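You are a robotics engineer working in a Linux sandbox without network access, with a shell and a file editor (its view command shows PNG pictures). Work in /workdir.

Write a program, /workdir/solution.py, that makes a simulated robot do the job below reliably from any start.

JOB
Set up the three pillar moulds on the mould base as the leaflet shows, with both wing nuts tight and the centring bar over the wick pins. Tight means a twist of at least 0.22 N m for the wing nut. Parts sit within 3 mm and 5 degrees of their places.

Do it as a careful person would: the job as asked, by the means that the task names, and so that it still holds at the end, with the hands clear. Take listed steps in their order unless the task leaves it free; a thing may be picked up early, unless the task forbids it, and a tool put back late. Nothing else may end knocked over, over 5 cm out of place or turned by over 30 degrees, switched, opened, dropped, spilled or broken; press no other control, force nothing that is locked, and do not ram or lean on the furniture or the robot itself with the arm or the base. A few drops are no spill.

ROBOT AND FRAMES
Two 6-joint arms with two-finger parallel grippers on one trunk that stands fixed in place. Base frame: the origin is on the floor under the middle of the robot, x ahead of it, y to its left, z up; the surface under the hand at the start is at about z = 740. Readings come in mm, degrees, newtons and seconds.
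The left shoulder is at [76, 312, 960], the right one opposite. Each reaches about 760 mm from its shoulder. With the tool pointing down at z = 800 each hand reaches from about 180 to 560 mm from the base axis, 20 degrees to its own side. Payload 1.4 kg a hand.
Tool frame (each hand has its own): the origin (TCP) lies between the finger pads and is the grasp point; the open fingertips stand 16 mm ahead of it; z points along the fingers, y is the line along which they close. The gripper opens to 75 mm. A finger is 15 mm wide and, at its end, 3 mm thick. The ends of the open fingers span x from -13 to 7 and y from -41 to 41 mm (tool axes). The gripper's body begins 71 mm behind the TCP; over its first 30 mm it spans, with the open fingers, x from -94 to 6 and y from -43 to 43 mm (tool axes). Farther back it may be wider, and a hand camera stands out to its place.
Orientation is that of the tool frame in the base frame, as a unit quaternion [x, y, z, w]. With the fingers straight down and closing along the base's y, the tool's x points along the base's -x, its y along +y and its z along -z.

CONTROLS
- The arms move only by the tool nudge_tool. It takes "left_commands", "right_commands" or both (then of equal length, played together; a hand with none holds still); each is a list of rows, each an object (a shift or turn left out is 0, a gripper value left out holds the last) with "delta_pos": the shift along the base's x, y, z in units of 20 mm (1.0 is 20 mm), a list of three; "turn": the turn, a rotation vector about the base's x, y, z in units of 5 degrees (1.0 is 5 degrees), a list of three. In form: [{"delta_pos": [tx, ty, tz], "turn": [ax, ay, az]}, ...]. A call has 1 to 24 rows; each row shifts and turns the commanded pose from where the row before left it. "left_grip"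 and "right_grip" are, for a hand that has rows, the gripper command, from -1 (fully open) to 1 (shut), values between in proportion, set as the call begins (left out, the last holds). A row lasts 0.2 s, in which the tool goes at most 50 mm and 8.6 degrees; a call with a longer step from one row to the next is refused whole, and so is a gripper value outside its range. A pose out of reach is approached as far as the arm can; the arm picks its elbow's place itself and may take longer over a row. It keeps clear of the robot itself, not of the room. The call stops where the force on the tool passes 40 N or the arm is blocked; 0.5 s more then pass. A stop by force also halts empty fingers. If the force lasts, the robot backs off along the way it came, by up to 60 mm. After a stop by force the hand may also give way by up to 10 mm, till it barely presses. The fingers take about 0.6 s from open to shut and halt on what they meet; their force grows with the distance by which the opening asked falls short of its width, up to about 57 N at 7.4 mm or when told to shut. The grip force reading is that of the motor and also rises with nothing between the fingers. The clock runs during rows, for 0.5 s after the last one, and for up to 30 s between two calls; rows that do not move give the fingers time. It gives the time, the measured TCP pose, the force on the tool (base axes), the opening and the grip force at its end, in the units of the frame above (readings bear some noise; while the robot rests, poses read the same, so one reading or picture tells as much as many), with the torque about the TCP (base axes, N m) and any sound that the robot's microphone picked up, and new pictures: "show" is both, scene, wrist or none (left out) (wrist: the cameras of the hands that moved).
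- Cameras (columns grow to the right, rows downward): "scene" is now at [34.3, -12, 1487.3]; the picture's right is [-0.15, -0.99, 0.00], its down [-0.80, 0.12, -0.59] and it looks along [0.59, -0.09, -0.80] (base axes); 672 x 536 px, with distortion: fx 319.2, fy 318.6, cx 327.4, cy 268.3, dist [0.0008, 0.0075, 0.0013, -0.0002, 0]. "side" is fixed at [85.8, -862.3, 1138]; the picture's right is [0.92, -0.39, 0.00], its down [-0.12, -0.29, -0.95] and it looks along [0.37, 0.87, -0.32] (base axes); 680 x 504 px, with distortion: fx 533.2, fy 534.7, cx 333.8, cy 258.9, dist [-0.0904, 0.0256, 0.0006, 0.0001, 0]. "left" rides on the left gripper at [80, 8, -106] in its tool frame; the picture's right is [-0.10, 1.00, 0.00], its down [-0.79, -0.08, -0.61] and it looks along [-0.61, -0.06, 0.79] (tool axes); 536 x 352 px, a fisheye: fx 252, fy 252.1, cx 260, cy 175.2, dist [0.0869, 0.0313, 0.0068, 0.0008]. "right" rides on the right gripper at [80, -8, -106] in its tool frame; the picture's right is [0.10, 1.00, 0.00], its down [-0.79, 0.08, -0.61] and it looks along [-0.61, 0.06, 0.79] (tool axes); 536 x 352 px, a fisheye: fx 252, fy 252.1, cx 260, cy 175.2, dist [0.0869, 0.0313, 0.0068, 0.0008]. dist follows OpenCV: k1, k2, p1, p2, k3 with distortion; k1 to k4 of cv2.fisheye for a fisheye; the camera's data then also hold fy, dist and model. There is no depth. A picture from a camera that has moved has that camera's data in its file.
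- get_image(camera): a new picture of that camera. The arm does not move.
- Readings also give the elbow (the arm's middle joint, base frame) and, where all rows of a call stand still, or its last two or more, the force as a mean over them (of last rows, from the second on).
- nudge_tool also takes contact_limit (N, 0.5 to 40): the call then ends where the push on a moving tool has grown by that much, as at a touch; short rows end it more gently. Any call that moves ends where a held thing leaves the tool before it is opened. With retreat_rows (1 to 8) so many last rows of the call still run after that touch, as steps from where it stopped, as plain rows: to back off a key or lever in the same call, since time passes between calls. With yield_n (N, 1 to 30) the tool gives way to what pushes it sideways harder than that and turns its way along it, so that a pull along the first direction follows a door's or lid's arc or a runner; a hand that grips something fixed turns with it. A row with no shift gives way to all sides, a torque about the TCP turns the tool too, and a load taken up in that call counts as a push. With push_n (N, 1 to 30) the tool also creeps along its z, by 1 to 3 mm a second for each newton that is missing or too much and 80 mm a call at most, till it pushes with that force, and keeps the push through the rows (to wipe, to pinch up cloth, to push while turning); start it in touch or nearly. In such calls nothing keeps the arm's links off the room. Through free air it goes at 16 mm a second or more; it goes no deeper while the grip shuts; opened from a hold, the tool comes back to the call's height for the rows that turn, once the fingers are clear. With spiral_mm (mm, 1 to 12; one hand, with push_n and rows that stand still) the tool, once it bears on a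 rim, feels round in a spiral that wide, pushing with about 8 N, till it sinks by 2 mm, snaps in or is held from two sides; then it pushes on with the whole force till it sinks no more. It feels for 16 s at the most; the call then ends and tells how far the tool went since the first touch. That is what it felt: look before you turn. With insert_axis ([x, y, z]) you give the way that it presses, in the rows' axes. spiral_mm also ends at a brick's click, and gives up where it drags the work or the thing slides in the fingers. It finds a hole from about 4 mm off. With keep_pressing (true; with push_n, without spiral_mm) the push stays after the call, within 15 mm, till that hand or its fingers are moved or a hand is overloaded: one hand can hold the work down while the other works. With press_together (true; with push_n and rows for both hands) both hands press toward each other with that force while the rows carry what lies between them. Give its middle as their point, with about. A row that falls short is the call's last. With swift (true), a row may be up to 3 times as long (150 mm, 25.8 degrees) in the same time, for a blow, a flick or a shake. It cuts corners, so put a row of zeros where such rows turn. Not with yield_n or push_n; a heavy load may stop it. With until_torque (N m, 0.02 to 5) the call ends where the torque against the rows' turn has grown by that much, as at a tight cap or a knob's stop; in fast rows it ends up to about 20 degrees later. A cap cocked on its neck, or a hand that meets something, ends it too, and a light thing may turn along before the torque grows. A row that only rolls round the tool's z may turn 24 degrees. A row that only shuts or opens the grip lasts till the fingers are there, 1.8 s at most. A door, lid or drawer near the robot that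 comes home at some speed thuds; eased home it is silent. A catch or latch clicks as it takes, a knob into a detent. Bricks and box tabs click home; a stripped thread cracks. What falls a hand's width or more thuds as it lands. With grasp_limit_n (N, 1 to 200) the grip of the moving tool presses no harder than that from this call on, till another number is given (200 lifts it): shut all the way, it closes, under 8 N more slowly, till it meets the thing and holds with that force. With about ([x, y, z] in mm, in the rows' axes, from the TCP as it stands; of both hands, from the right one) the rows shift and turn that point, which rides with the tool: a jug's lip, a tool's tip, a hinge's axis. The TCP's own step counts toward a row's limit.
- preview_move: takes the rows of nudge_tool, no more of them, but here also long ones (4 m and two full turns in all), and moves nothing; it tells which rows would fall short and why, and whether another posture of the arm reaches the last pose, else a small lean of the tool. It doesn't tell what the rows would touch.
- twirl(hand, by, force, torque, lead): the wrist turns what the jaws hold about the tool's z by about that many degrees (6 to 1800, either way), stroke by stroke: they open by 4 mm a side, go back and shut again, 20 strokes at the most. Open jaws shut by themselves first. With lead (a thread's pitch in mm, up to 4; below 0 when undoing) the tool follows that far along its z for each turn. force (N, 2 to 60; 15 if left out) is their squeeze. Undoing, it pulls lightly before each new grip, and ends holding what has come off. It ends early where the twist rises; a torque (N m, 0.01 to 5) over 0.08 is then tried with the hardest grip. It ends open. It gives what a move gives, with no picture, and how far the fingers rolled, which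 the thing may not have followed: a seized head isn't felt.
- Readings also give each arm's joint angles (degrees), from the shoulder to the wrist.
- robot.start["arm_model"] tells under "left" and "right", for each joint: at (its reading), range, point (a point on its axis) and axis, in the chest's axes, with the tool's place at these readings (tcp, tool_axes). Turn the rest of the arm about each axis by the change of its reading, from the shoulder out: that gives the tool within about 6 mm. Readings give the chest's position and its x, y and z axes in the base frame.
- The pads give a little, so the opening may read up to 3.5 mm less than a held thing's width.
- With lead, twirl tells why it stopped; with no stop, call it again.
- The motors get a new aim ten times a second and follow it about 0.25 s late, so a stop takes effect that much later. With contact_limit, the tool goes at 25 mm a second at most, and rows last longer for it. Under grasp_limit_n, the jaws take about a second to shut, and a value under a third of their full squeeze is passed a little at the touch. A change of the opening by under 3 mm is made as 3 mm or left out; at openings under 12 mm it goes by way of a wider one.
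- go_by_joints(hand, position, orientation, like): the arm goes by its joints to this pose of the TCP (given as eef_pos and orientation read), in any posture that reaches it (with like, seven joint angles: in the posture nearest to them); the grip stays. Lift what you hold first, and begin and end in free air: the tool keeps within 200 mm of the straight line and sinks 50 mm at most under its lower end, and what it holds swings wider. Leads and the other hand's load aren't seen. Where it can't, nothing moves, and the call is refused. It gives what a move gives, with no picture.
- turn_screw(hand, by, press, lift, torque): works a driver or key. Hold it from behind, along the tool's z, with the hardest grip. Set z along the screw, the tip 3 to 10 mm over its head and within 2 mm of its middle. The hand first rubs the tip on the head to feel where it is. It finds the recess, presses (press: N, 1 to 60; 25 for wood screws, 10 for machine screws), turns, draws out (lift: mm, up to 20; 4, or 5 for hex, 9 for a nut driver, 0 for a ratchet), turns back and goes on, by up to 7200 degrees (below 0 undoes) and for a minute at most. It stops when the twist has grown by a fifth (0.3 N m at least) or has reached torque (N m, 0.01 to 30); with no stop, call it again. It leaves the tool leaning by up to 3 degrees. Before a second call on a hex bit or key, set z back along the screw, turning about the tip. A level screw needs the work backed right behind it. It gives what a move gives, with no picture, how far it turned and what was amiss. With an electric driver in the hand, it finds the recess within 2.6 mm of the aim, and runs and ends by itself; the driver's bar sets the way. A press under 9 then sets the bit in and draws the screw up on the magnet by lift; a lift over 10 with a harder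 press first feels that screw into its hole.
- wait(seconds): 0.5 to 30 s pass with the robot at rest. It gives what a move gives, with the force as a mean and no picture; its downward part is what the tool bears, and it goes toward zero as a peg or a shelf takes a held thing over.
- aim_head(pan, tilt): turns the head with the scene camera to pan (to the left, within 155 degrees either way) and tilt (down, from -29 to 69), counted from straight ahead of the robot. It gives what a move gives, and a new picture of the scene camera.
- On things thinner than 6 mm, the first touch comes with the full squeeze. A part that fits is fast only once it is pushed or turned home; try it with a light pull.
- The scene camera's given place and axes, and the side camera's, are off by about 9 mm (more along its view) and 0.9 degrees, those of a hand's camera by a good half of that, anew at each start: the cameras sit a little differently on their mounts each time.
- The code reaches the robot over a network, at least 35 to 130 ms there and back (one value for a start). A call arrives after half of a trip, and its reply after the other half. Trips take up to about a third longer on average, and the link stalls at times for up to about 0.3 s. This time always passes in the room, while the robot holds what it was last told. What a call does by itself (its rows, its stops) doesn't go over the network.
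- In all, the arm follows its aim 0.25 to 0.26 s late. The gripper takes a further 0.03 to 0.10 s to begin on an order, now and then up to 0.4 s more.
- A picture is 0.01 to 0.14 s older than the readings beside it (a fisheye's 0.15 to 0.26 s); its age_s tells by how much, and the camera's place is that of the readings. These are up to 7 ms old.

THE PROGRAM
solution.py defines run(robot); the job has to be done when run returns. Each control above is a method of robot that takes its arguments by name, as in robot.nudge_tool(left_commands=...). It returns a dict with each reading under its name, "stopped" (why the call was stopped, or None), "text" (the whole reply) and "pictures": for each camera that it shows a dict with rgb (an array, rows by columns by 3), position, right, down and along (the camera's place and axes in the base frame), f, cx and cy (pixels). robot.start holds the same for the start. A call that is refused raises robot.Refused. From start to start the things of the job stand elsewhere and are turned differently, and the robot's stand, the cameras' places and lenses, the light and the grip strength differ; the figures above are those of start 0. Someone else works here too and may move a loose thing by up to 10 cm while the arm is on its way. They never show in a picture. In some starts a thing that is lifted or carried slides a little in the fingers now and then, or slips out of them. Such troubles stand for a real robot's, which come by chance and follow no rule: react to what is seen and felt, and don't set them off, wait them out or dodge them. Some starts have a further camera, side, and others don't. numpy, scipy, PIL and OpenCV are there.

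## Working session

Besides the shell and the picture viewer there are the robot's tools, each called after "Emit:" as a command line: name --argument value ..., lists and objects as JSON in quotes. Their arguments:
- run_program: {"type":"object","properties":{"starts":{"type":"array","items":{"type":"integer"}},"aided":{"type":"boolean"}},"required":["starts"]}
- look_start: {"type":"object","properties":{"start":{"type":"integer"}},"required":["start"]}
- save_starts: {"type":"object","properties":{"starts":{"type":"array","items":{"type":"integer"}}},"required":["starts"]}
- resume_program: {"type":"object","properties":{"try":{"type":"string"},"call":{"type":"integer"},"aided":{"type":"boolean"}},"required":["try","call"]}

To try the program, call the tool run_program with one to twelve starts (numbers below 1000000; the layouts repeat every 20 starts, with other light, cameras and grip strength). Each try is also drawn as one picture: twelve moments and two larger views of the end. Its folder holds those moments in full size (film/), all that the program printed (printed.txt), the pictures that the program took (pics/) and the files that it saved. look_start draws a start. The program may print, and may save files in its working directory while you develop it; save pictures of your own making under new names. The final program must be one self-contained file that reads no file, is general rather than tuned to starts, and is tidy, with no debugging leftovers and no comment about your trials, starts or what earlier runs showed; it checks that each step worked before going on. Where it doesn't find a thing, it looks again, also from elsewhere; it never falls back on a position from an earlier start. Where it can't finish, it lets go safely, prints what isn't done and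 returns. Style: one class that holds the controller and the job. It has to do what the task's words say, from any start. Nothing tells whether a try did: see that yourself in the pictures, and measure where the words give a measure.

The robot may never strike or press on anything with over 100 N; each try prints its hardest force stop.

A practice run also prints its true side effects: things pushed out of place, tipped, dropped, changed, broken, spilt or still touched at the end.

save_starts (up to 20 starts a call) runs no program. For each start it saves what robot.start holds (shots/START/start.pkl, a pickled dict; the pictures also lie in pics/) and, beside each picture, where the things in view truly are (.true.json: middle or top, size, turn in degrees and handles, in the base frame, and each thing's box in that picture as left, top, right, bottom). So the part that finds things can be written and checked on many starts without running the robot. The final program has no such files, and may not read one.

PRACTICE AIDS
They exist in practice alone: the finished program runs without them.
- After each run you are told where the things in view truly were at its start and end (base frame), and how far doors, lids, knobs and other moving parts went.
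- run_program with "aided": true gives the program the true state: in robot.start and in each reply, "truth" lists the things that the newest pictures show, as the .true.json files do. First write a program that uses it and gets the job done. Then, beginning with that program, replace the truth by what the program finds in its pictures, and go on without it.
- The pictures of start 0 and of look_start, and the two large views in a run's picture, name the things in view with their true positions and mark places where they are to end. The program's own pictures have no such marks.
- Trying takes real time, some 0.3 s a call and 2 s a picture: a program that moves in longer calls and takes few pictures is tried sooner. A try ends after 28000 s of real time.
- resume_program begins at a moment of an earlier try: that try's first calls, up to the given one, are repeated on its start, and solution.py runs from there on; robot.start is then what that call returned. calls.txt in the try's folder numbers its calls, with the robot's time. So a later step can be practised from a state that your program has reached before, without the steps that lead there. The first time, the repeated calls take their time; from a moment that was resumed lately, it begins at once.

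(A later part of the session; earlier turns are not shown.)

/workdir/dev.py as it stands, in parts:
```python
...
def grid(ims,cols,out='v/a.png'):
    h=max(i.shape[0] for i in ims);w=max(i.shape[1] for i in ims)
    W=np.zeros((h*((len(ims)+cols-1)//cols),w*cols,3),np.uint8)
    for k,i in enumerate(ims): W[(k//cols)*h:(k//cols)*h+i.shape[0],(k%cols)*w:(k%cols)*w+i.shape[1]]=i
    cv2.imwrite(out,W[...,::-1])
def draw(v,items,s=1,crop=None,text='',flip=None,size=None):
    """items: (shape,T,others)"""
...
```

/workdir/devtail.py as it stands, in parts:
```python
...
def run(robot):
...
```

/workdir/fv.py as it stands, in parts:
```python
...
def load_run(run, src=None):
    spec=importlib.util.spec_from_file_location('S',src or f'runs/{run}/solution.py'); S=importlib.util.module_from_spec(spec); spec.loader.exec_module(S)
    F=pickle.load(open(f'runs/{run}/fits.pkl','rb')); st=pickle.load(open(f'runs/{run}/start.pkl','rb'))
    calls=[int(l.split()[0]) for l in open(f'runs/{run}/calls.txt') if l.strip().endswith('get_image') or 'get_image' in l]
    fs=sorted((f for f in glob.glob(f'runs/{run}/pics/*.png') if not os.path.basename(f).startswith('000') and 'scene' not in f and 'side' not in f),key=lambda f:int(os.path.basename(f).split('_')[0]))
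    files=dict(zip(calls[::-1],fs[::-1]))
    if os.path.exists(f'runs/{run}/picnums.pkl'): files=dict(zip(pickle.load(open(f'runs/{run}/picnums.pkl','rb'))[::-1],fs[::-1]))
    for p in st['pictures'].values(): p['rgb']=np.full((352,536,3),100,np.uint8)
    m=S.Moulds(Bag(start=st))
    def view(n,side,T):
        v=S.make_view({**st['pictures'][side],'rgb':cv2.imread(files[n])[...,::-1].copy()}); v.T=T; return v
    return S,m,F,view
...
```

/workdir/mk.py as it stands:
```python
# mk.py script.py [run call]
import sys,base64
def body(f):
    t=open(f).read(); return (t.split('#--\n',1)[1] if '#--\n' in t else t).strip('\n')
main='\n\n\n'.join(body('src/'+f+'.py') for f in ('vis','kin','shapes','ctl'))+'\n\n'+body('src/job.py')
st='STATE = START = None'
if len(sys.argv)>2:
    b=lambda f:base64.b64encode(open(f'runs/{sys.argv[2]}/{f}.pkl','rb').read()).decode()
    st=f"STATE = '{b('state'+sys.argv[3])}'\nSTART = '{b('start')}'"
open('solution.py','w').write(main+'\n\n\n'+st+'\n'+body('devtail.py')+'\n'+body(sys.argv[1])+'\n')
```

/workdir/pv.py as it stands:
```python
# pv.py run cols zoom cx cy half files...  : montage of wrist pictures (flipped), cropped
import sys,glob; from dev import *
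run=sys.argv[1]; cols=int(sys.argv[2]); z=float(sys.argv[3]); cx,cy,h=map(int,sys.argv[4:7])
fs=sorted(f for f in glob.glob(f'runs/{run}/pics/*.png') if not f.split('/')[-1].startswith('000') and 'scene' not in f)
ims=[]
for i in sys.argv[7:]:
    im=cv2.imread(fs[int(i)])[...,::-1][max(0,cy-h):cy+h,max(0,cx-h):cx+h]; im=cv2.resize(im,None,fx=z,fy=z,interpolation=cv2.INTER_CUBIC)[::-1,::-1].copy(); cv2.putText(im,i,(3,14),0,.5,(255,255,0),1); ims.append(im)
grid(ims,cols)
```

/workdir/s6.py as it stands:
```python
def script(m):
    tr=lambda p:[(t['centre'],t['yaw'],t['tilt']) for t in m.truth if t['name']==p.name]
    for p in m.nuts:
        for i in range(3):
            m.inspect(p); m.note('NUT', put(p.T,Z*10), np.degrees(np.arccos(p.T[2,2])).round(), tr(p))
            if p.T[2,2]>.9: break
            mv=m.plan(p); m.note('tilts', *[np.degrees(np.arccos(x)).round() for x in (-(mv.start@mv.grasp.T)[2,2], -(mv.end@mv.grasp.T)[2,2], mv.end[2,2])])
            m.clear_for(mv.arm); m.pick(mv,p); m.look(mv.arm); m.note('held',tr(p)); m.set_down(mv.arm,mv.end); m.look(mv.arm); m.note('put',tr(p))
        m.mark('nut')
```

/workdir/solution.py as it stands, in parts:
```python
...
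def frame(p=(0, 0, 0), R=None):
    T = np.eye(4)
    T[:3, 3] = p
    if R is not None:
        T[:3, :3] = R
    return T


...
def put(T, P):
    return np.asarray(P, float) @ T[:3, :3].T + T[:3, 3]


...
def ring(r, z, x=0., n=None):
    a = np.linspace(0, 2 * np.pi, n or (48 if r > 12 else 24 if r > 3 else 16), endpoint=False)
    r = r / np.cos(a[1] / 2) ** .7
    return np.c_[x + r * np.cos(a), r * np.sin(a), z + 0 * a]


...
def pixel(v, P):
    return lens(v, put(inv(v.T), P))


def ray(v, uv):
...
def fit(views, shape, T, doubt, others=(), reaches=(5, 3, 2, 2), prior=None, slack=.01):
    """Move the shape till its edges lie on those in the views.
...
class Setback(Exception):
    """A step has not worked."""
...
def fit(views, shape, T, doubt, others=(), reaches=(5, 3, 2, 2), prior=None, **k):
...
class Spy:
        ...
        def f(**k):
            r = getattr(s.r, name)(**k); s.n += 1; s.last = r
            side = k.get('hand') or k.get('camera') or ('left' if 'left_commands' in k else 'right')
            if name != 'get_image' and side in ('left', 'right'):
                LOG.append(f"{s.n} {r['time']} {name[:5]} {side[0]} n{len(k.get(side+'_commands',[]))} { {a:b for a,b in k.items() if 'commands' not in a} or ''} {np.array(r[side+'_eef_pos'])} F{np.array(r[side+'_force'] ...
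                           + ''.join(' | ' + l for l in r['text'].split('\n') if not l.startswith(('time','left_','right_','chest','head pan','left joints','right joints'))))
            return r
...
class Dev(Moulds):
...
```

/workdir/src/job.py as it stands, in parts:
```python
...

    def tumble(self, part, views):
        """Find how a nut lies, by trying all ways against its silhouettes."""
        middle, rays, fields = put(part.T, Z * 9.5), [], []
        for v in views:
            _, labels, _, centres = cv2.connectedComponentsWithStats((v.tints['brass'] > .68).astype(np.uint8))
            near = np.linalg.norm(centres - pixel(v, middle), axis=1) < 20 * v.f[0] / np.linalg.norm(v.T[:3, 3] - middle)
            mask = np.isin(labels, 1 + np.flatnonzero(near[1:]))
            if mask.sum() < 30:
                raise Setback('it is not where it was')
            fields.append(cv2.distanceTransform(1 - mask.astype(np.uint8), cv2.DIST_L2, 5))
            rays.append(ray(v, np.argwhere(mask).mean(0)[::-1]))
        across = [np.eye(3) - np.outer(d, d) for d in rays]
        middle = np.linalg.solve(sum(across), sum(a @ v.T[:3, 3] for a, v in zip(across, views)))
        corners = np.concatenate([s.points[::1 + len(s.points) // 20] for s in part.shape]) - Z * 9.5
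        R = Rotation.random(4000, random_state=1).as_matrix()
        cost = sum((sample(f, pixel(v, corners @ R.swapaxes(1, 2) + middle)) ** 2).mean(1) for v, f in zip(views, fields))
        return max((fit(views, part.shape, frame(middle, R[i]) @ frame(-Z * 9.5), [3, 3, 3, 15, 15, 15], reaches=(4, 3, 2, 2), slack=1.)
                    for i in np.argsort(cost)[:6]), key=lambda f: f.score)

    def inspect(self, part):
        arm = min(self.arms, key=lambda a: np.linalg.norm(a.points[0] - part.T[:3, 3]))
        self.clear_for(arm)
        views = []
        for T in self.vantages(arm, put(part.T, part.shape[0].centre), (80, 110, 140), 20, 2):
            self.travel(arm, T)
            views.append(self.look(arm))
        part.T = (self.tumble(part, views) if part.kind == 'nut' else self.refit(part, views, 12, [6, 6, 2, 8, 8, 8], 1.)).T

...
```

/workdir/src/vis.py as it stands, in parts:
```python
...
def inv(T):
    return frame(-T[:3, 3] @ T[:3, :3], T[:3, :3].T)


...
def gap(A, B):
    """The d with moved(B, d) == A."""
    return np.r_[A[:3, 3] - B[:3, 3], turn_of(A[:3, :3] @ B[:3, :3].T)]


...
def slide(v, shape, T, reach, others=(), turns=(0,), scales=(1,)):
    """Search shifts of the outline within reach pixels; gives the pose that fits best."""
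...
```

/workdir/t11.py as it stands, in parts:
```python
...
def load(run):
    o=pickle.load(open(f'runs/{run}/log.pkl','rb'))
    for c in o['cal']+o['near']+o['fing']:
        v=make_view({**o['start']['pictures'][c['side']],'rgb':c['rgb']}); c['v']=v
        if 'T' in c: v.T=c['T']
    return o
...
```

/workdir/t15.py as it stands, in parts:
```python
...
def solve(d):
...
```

View /workdir/v/a.png

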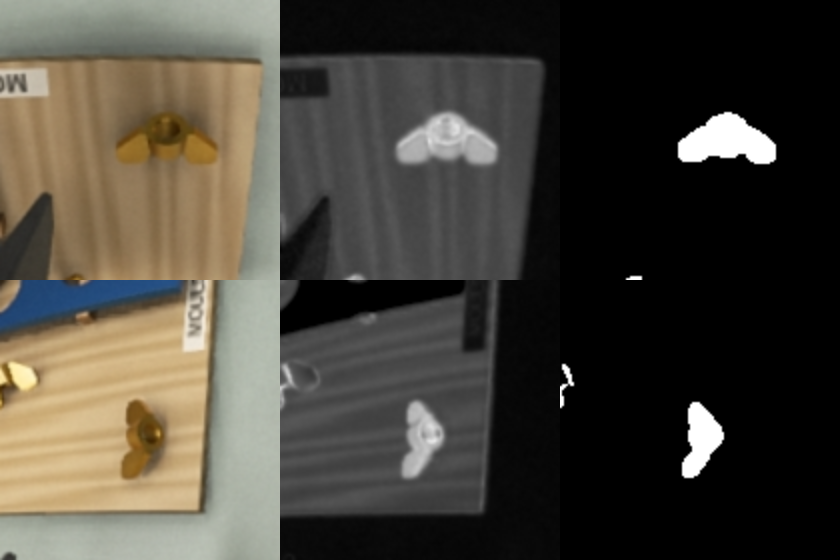

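```bash
cd /workdir && python - <<'E'
s=open('src/job.py').read()
a=s.index('    def tumble('); b=s.index('    def inspect(')
s=s[:a]+'''    def tumble(self, part, views):
        """Find how a nut lies, by trying all ways against the spans of its silhouettes."""
        middle, rays, spans = put(part.T, Z * 9.5), [], []
        ways = ring(1, 0, n=16)[:, :2].T
        for v in views:
            _, labels, _, centres = cv2.connectedComponentsWithStats((v.tints['brass'] > .66).astype(np.uint8))
            near = np.linalg.norm(centres - pixel(v, middle), axis=1) < 20 * v.f[0] / np.linalg.norm(v.T[:3, 3] - middle)
            uv = np.argwhere(np.isin(labels, 1 + np.flatnonzero(near[1:])))[:, ::-1]
            if len(uv) < 30:
                raise Setback('it is not where it was')
            spans.append((uv @ ways).max(0) + .5)
            rays.append(ray(v, ways @ spans[-1] / 8))
        across = [np.eye(3) - np.outer(d, d) for d in rays]
        middle = np.linalg.solve(sum(across), sum(a @ v.T[:3, 3] for a, v in zip(across, views)))
        R = Rotation.random(4000, random_state=1).as_matrix()
        corners = (np.concatenate([s.points[::1 + len(s.points) // 20] for s in part.shape]) - Z * 10) @ R.swapaxes(1, 2) + middle
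        misses = [(pixel(v, corners) @ ways).max(1) - span for v, span in zip(views, spans)]
        cost = sum(((m - m @ ways.T @ ways / 8) ** 2).mean(1) for m in misses)
        return max((fit(views, part.shape, frame(middle, R[i]) @ frame(-Z * 10), [3, 3, 3, 15, 15, 15], reaches=(4, 3, 2, 2), slack=1.)
                    for i in np.argsort(cost)[:8]), key=lambda f: f.score)

'''+s[b:]
open('src/job.py','w').write(s)
E
python mk.py s6.py && cat > t24.py <<'E'
from fv import *
S,m,F,view=load_run('020_start1','solution.py'); f=F[0]; S.Dev.me=m
vs=[view(*a) for a in f['views']]; p=m.nuts[0]; p.T=f['T']; r=m.tumble(p,vs); print('\n'.join(S.LOG)); print(np.degrees(np.arccos(r.T[2,2])),put(r.T,Z*10))
E
python t24.py;  python mk.py s6.py 012_start1 55
```

```text
   fit#0 wing nut pic[-1, -1] score 0.49 seen 247 d [ 1.3 -2.  -0.9 -6.5 -8.6 -5.1]
   fit#1 wing nut pic[-1, -1] score 0.53 seen 247 d [ 2.  -2.3 -0.6 -9.6 -4.3 -3. ]
   fit#2 wing nut pic[-1, -1] score 0.52 seen 234 d [ 1.9 -1.7 -0.7 -7.7 -4.8 -6.5]
   fit#3 wing nut pic[-1, -1] score 0.65 seen 249 d [ 2.2 -3.6 -1.   3.1 -4.9 -3.1]
   fit#4 wing nut pic[-1, -1] score 0.53 seen 238 d [ 4.  -2.6  0.9 -7.2 16.9 -3.8]
   fit#5 wing nut pic[-1, -1] score 0.47 seen 249 d [ 1.5 -4.3  0.3  0.8 -2.1  6.1]
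   fit#6 wing nut pic[-1, -1] score 0.67 seen 245 d [ 3.3 -2.6  0.3 -4.3  7.9 -7.2]
   fit#7 wing nut pic[-1, -1] score 0.45 seen 255 d [ 1.3 -4.4  0.8  3.4 -1.6  7.5]
117.61028031609712 [ 310.3 -320.9  757.4]
```

```bash
cd /workdir && python - <<'E'
s=open('src/job.py').read()
s=s.replace("        corners = (np.concatenate([s.points[::1 + len(s.points) // 20] for s in part.shape]) - Z * 10) @ R.swapaxes(1, 2) + middle\n",
"""        corners = np.concatenate([s.points[::1 + len(s.points) // 20] for s in part.shape])
        centre = corners[(corners @ R[:, 0].T).argmax(0)].mean(0)
        corners = (corners - centre) @ R.swapaxes(1, 2) + middle
""").replace("frame(middle, R[i]) @ frame(-Z * 10)","frame(middle, R[i]) @ frame(-centre)").replace("reaches=(4, 3, 2, 2), slack=1.","reaches=(4, 3, 3, 2, 2), slack=1.")
open('src/job.py','w').write(s)
E
python mk.py s6.py; python t24.py;  python mk.py s6.py 012_start1 55
```

```text
   fit#0 wing nut pic[-1, -1] score 0.57 seen 247 d [ 2.4 -1.8 -1.3 -6.5 -8.2 -4.8]
   fit#1 wing nut pic[-1, -1] score 0.35 seen 239 d [ 1.4 -0.3 -0.1 -4.7 -6.5 -6.3]
   fit#2 wing nut pic[-1, -1] score 0.44 seen 248 d [ 2.2 -1.5 -0.2 -9.  -4.6 -3.2]
   fit#3 wing nut pic[-1, -1] score 0.49 seen 250 d [ 2.5 -2.9 -0.6  2.8 -4.8 -4. ]
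   fit#4 wing nut pic[-1, -1] score 0.31 seen 248 d [ 1.4 -2.5  0.3  8.4 -0.6  5.7]
   fit#5 wing nut pic[-1, -1] score 0.33 seen 251 d [ -0.3  -0.5  -2.7 -17.9 -15.4   3. ]
   fit#6 wing nut pic[-1, -1] score 0.49 seen 233 d [  2.3   0.3   1.  -20.4   2.8  -6.8]
   fit#7 wing nut pic[-1, -1] score 0.39 seen 259 d [ 1.4 -4.1  1.2  5.3 -1.9  7.3]
118.87414517917061 [ 309.5 -320.5  759. ]
```

Emit:
resume_program --try "012_start1" --call 55 --aided true

```text
start 1: the program ran to its end; ended at 199 s after 51 calls; force stops 0; side effects: none; picture: runs/021_start1/film.png
truly, at the start (base frame, mm): mould base middle [382.0, -100.0, 798.0], turned 148.0 degrees; small seal middle [303.0, 169.0, 753.0], turned 103.0 degrees; wick pin middle [530.0, 248.0, 814.0], turned -87.0 degrees; small mould tube middle [485.0, 94.0, 789.0], turned -42.0 degrees; medium seal middle [338.0, 63.0, 755.0], turned 87.0 degrees; wick pin middle [534.0, 178.0, 814.0], turned -87.0 degrees; medium mould tube middle [381.0, 174.0, 789.0], turned 97.0 degrees; large seal middle [311.0, 246.0, 755.0], turned 29.0 degrees; wick pin middle [537.0, 109.0, 814.0], turned -87.0 degrees; large mould tube middle [474.0, 181.0, 789.0], turned 33.0 degrees; clamp plate middle [410.0, -421.0, 761.0], turned 0.0 degrees; centring bar middle [390.0, -549.0, 746.0], turned -169.0 degrees; wing nut middle [311.0, -320.0, 755.0], turned 90.0 degrees; wing nut middle [401.0, -361.0, 755.0], turned -157.0 degrees; black bag middle [140.0, 766.0, 949.0], its own corners [[8.0, 570.0, 948.0], [271.0, 570.0, 951.0], [271.0, 970.0, 948.0], [8.0, 970.0, 948.0]], 100% lying open; clamp board middle [410.0, -395.0, 749.0], turned -90.0 degrees
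truly, at the end (base frame, mm): mould base middle [382.0, -100.0, 798.0], turned 148.0 degrees; small seal middle [303.0, 169.0, 753.0], turned 103.0 degrees; wick pin middle [530.0, 248.0, 814.0], turned -87.0 degrees; small mould tube middle [485.0, 94.0, 789.0], turned -42.0 degrees; medium seal middle [338.0, 63.0, 755.0], turned 87.0 degrees; wick pin middle [534.0, 178.0, 814.0], turned -87.0 degrees; medium mould tube middle [381.0, 174.0, 789.0], turned 97.0 degrees; large seal middle [311.0, 246.0, 755.0], turned 29.0 degrees; wick pin middle [537.0, 109.0, 814.0], turned -87.0 degrees; large mould tube middle [474.0, 181.0, 789.0], turned 33.0 degrees; clamp plate middle [410.0, -421.0, 761.0], turned 0.0 degrees; centring bar middle [390.0, -549.0, 746.0], turned -169.0 degrees; wing nut middle [448.0, -335.0, 755.0], turned 22.0 degrees; wing nut middle [401.0, -361.0, 755.0], turned -157.0 degrees; clamp board middle [410.0, -395.0, 749.0], turned -90.0 degrees; mould leaflet middle [729.0, -193.0, 873.0], turned -82.0 degrees
le "solution.py", line 1134, in run
    script(m)
    ~~~~~~^^^
  File "solution.py", line 1145, in script
    mv=m.plan(p); m.note('tilts', *[np.degrees(np.arccos(x)).round() for x in (-(mv.start@mv.grasp.T)[2,2], -(mv.end@mv.grasp.T)[2,2], mv.end[2,2])])
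  File "solution.py", line 1099, in plan
    m = self.last_move = super().plan(part); self.note('PLAN', part.name, m.arm.side, 'cost %.1f' % m.cost, 'final', m.final, 'grasp', next(i for i, g in enumerate(part.grasps) if g is m.grasp), m.start[:3, 3], m.end[:3, 3]); return m
                         ~~~~~~~~~~~~^^^^^^
  File "solution.py", line 929, in plan
    raise Setback('no grasp is in reach')
<run_path>.Setback: no grasp is in reach

calls 106 real 79
```

```bash
cd /workdir && cut -c1-150 runs/021_start1/log.txt | grep -v "fit#.*, [0-9]*\] score 0.[0-4]" | head -90; python pv.py 021_start1 5 1.4 262 200 90 0 1 2 3 4 5 6 7 8 9 10 11 12 13 
```

```text
56 117.7 nudge r n11  [ 307.4 -312.9  826.9] F[-1.6 -0.3  0.6] o75.0 
58 121.8 nudge r n17  [ 250.5 -245.   845.2] F[ 0.2 -0.9  0.4] o75.0 
   fit#0 wing nut pic[57, 59] score 0.65 seen 248 d [ 2.9 -2.1 -2.4 -6.1 -7.8 -4.4]
   fit#4 wing nut pic[57, 59] score 0.52 seen 234 d [  2.7  -0.3   0.7 -19.1   4.3  -5.2]
>> NUT [ 309.2 -320.5  759.1] 119.0 [([311.0, -320.0, 755.0], 90.0, 116), ([401.0, -361.0, 755.0], -157.0, 116)]
>> PLAN wing nut right cost 11.5 final False grasp 9 [ 300.5 -321.   764. ] [ 326.1 -325.8  759. ]
>> tilts 5.0 0.0 116.0
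60 124.8 nudge r n1 {'right_grip': -0.46666666666666656, 'grasp_limit_n': 200} [ 250.4 -245.2  845.2] F[ 0.  -0.3 -0.2] o55.0 
61 128.6 nudge r n16  [ 315.9 -321.9  815. ] F[-1.4  0.  -0.1] o55.0 
   fit#8 wing nut pic[62] score 0.67 seen 154 d [ 0.9 -2.  -1.  -0.9 -0.3 -0.2]
63 130.5 nudge r n6  [ 315.3 -321.7  790.7] F[0.5 0.4 1.3] o55.0 
64 131.9 nudge r n4  [ 314.1 -320.3  775.5] F[ 0.5 -0.3 -0.2] o55.0 
65 133.1 nudge r n3  [ 312.8 -319.1  768. ] F[ 0.2 -0.5  0.8] o55.0 
66 134.3 nudge r n3  [ 312.6 -319.7  766.7] F[-1.5  0.1  3.9] o55.0 
67 135.9 nudge r n1 {'right_grip': 1.0, 'grasp_limit_n': 25} [ 312.3 -321.2  766.3] F[-0.9 -0.8  2.9] o38.2 
68 138.1 nudge r n8  [ 312.9 -320.1  794.4] F[ 0.3 -0.1 -0.3] o38.2 
>> held [([312.0, -321.0, 783.0], 90.0, 117), ([401.0, -361.0, 755.0], -157.0, 116)]
70 142.0 nudge r n16  [ 322.4 -311.4  786.7] F[-0.1  0.7 -0.3] o38.2 
   fit#9 wing nut pic[71] score 0.60 seen 139 d [ 0.6  0.1  0.4  0.1 -0.2  0.2]
72 144.1 nudge r n7  [ 321.  -311.8  772.4] F[ 0.   0.2 -0.1] o38.2 
73 145.7 nudge r n5  [ 321.8 -312.1  766. ] F[0.4 1.  0.5] o38.2 
74 147.5 nudge r n6  [ 322.2 -312.   763.5] F[-1.6  0.5  9.3] o38.2 
75 148.5 nudge r n1 {'right_grip': -0.2533333333333334, 'grasp_limit_n': 200} [ 321.5 -312.1  763. ] F[-2.1  1.4 10.3] o46.9 
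76 150.5 nudge r n7  [ 322.3 -311.6  802. ] F[-0.3 -0.2 -0.6] o47.1 
>> put [([325.0, -311.0, 755.0], 179.0, 116), ([401.0, -361.0, 755.0], -157.0, 116)]
78 154.6 nudge r n17  [ 326.7 -317.7  837.7] F[-1.4  0.4 -0.1] o47.1 
80 158.7 nudge r n17  [ 266.5 -243.   854.2] F[ 1.5 -0.6 -0.8] o47.1 
>> NUT [ 321.4 -310.7  759.5] 104.0 [([325.0, -311.0, 755.0], 179.0, 116), ([401.0, -361.0, 755.0], -157.0, 116)]
>> PLAN wing nut right cost 6.2 final False grasp 6 [ 321.  -320.4  761.9] [ 439.2 -315.6  752.9]
>> tilts 23.0 50.0 31.0
82 161.1 nudge r n1 {'right_grip': -0.46666666666666656, 'grasp_limit_n': 200} [ 266.7 -243.2  854.2] F[-0.4  0.2  0. ] o55.2 
83 163.5 nudge r n9  [ 321.7 -288.9  812.5] F[-1.1 -1.1 -0.3] o55.2 
   fit#18 wing nut pic[84] score 0.48 seen 160 d [ 3.3 -2.5 -1.6 -1.4  0.4 -1.6]
85 165.4 nudge r n6  [ 324.  -299.5  789.2] F[-1.5  0.7  0.4] o55.2 
86 166.8 nudge r n4  [ 323.5 -305.1  777.3] F[ 0.7 -0.3  0.4] o55.2 
87 168.2 nudge r n4  [ 320.6 -309.1  768. ] F[-0.4 -0.9  0.7] o55.2 
88 169.4 nudge r n3  [ 321.1 -309.9  769.6] F[ 0.5 -0.2 -1.5] o55.2 
89 170.6 nudge r n3  [ 321.6 -308.9  770.4] F[ 1.2 -0.4 -0.6] o55.2 
90 171.7 nudge r n3  [ 321.1 -308.   767.1] F[-1.1 -1.   1.8] o55.2 
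91 173.3 nudge r n1 {'right_grip': 1.0, 'grasp_limit_n': 25} [ 321.4 -307.8  766.3] F[-1.2 -0.3  2.1] o38.2 
92 175.5 nudge r n8  [ 322.1 -308.1  796.8] F[-0.2 -0.8 -1.4] o38.2 
>> held [([326.0, -309.0, 785.0], 175.0, 117), ([401.0, -361.0, 755.0], -157.0, 116)]
94 181.1 nudge r n24  [ 437.4 -311.7  823.8] F[ 3.2  0.1 -0.9] o38.2 
95 182.4 nudge r n4  [ 438.1 -311.8  790.9] F[ 0.4 -0.3  1.4] o38.2 
   fit#19 wing nut pic[96] score 0.43 seen 177 d [-0.2 -0.1 -0.7 -0.1  0.3 -0.1]
97 184.6 nudge r n7  [ 438.6 -314.2  776.8] F[-0.4  0.3  1.1] o38.2 
98 186.2 nudge r n5  [ 438.6 -314.9  767.6] F[ 0.5 -0.1  0.2] o38.2 
99 187.8 nudge r n5  [ 438.8 -316.9  764.9] F[-1.7  1.5  4.3] o38.2 
100 188.7 nudge r n1 {'right_grip': -0.2533333333333334, 'grasp_limit_n': 200} [ 438.9 -316.3  763.6] F[ 0.  -0.6  2.3] o47.1 
101 190.7 nudge r n7  [ 417.9 -287.6  785.6] F[ 1.1 -0.7 -0.3] o47.1 
>> put [([448.0, -335.0, 755.0], 22.0, 116), ([401.0, -361.0, 755.0], -157.0, 116)]
103 194.7 nudge r n16  [ 440.7 -318.2  835.5] F[0.  0.4 0.3] o47.1 
105 199.1 nudge r n18  [ 364.7 -226.3  821.9] F[ 0.1 -0.9  0.4] o47.1 
   fit#20 wing nut pic[104, 106] score 0.51 seen 214 d [-0.4 -2.4  1.   0.5 -6.1  2.5]
   fit#21 wing nut pic[104, 106] score 0.51 seen 214 d [ 0.5 -2.6  1.8  3.6  6.5 -0.1]
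   fit#22 wing nut pic[104, 106] score 0.50 seen 214 d [ 0.6 -2.8  2.3  9.3  4.  -0.3]
   fit#23 wing nut pic[104, 106] score 0.52 seen 213 d [ -1.7  -2.4   0.2  -3.1 -12.6   3.7]
   fit#24 wing nut pic[104, 106] score 0.51 seen 214 d [-0.3 -2.7  1.4  1.4  5.4  4.5]
   fit#25 wing nut pic[104, 106] score 0.51 seen 215 d [ 1.  -2.1  1.7  2.9  1.  -6.7]
   fit#26 wing nut pic[104, 106] score 0.52 seen 214 d [ 0.7 -1.5  0.6 -9.5  6.8 -3.7]
   fit#27 wing nut pic[104, 106] score 0.52 seen 213 d [ 1.1 -1.4  0.8 -5.   0.7 -9.3]
>> NUT [ 451.2 -336.5  745.6] 110.0 [([448.0, -335.0, 755.0], 22.0, 116), ([401.0, -361.0, 755.0], -157.0, 116)]
```

View /workdir/v/a.png

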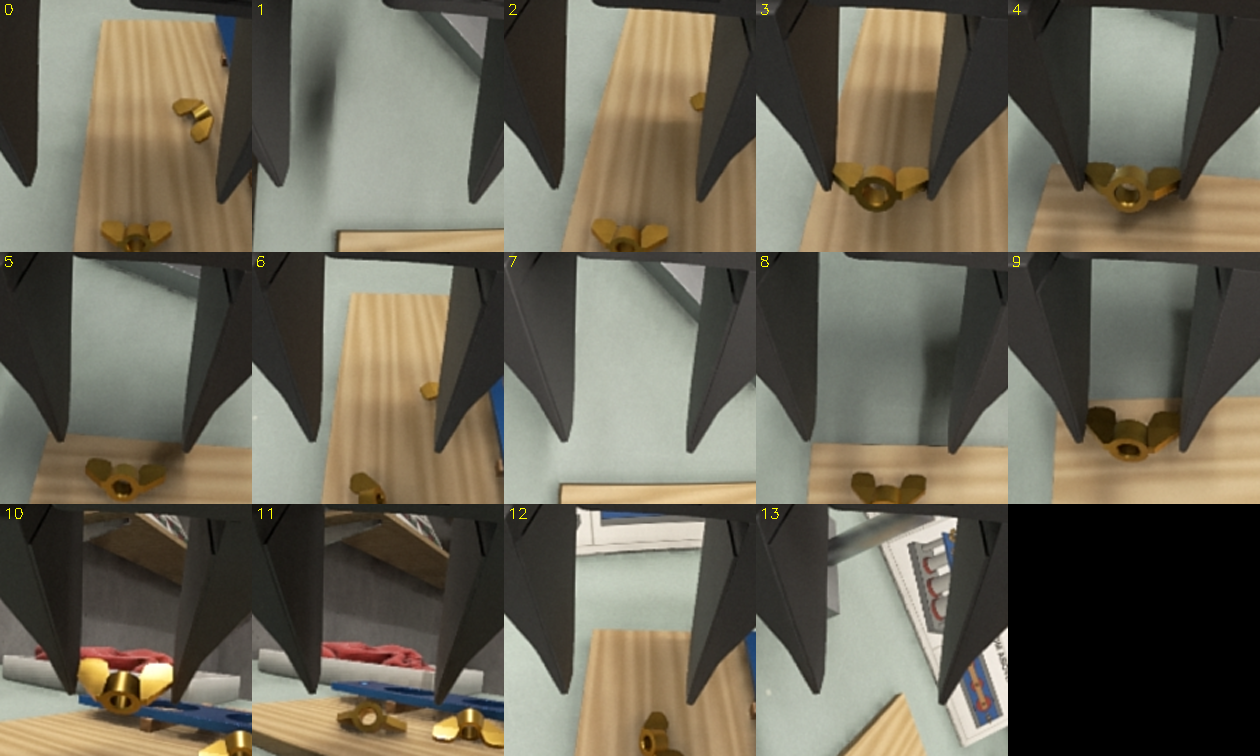

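```bash
cd /workdir && python fv.py 021_start1 5 256 0 8 9 18 19 23 10
```

```text
(no output)
```

View /workdir/v/a.png

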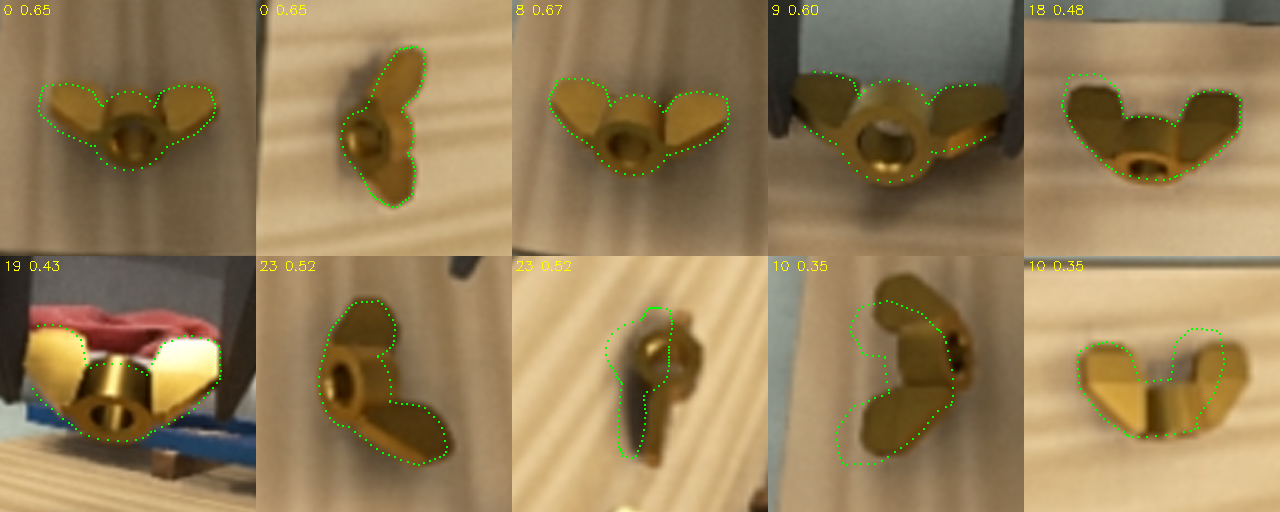

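```bash
cd /workdir && cat > t25.py <<'E'
from fv import *
ims=[]
for run,b,sel in(('021_start1',1,(0,8,10,18,23)),('019_start1',0,(0,1,9,10))):
  S,m,F,view=load_run(run); st=pickle.load(open('runs/012_start1/state55.pkl','rb')); B=m.boards[b]; T0=st['things'][1+b][0]
  for i in sel:
    for a in F[i]['views']:
        v=view(*a); T=slide(v,B.shape,T0,15); f=fit([v],B.shape,T,[10]*3+[3]*3,reaches=(6,5,3,2,2))
        p=F[i]['T'][:3,3]; d=put(f.T@inv(T0),p)-p
        print(run[:3],i,a[0],'%.2f %d'%(f.score,f.seen),'at part',d.round(1),gap(f.T,T0)[3:].round(1),np.sqrt(np.diag(np.linalg.inv(f.info))).round(2))
        ims.append(draw(v,[(B.shape,f.T,())],s=.6))
grid(ims[:12],4)
E
python t25.py
```

```text
021 0 57 0.75 1196 at part [ 1.4 -1.9 -2. ] [-0.3 -0.2  0. ] [0.1 0.1 0.2 0.2 0.1 0.1]
021 0 59 0.75 956 at part [ 0.6 -2.2 -1.5] [0.1 0.1 0.1] [0.6 0.2 0.8 0.2 0.3 0.1]
021 8 62 0.78 1332 at part [ 0.8 -1.4 -2.5] [-0.5 -0.  -0.1] [0.1 0.2 0.3 0.2 0.1 0.1]
021 10 79 0.76 1352 at part [ 0.8 -2.1 -1.7] [-0.2 -0.2  0. ] [0.1 0.1 0.2 0.2 0.1 0.1]
021 10 81 0.76 953 at part [ 0.3 -2.3 -0.4] [ 0.2  0.2 -0.1] [0.5 0.2 0.8 0.2 0.3 0.1]
021 18 84 0.82 448 at part [-2.1 -2.4 -5.6] [-0.3 -1.6 -0.4] [0.3 0.1 0.6 0.5 0.3 0.1]
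021 23 104 0.77 917 at part [ 0.5 -1.8 -1.2] [-0.1 -0.  -0.1] [0.1 0.1 0.2 0.1 0.1 0.1]
021 23 106 0.72 711 at part [ 3.8 -4.3 -4.5] [-0.5 -0.8  0.4] [1.1 0.8 1.1 0.2 0.4 0.2]
019 0 162 0.59 835 at part [-2.3  1.   3.4] [-1.1 -1.  -0.8] [0.4 0.8 1.  0.6 0.3 0.3]
019 0 164 0.55 1138 at part [-1.3  0.8 -0.4] [ 0.6 -0.   0.1] [0.2 0.1 0.1 0.1 0.1 0.1]
019 1 168 0.69 1174 at part [ 0.8  1.8 -0.5] [-0.1 -0.4  0.2] [0.1 0.2 0.3 0.3 0.1 0.1]
019 9 206 0.64 993 at part [-1.   0.8  1.4] [ 1.9 -1.7  1. ] [0.2 0.5 0.4 0.4 0.2 0.2]
019 9 208 0.60 1283 at part [-1.3  2.  -0.5] [ 0.5 -0.2  0.2] [0.1 0.1 0.2 0.1 0.1 0.1]
019 10 212 0.62 1174 at part [0.2 1.6 1.9] [ 0.6 -1.   0.2] [0.1 0.2 0.4 0.4 0.1 0.1]
```

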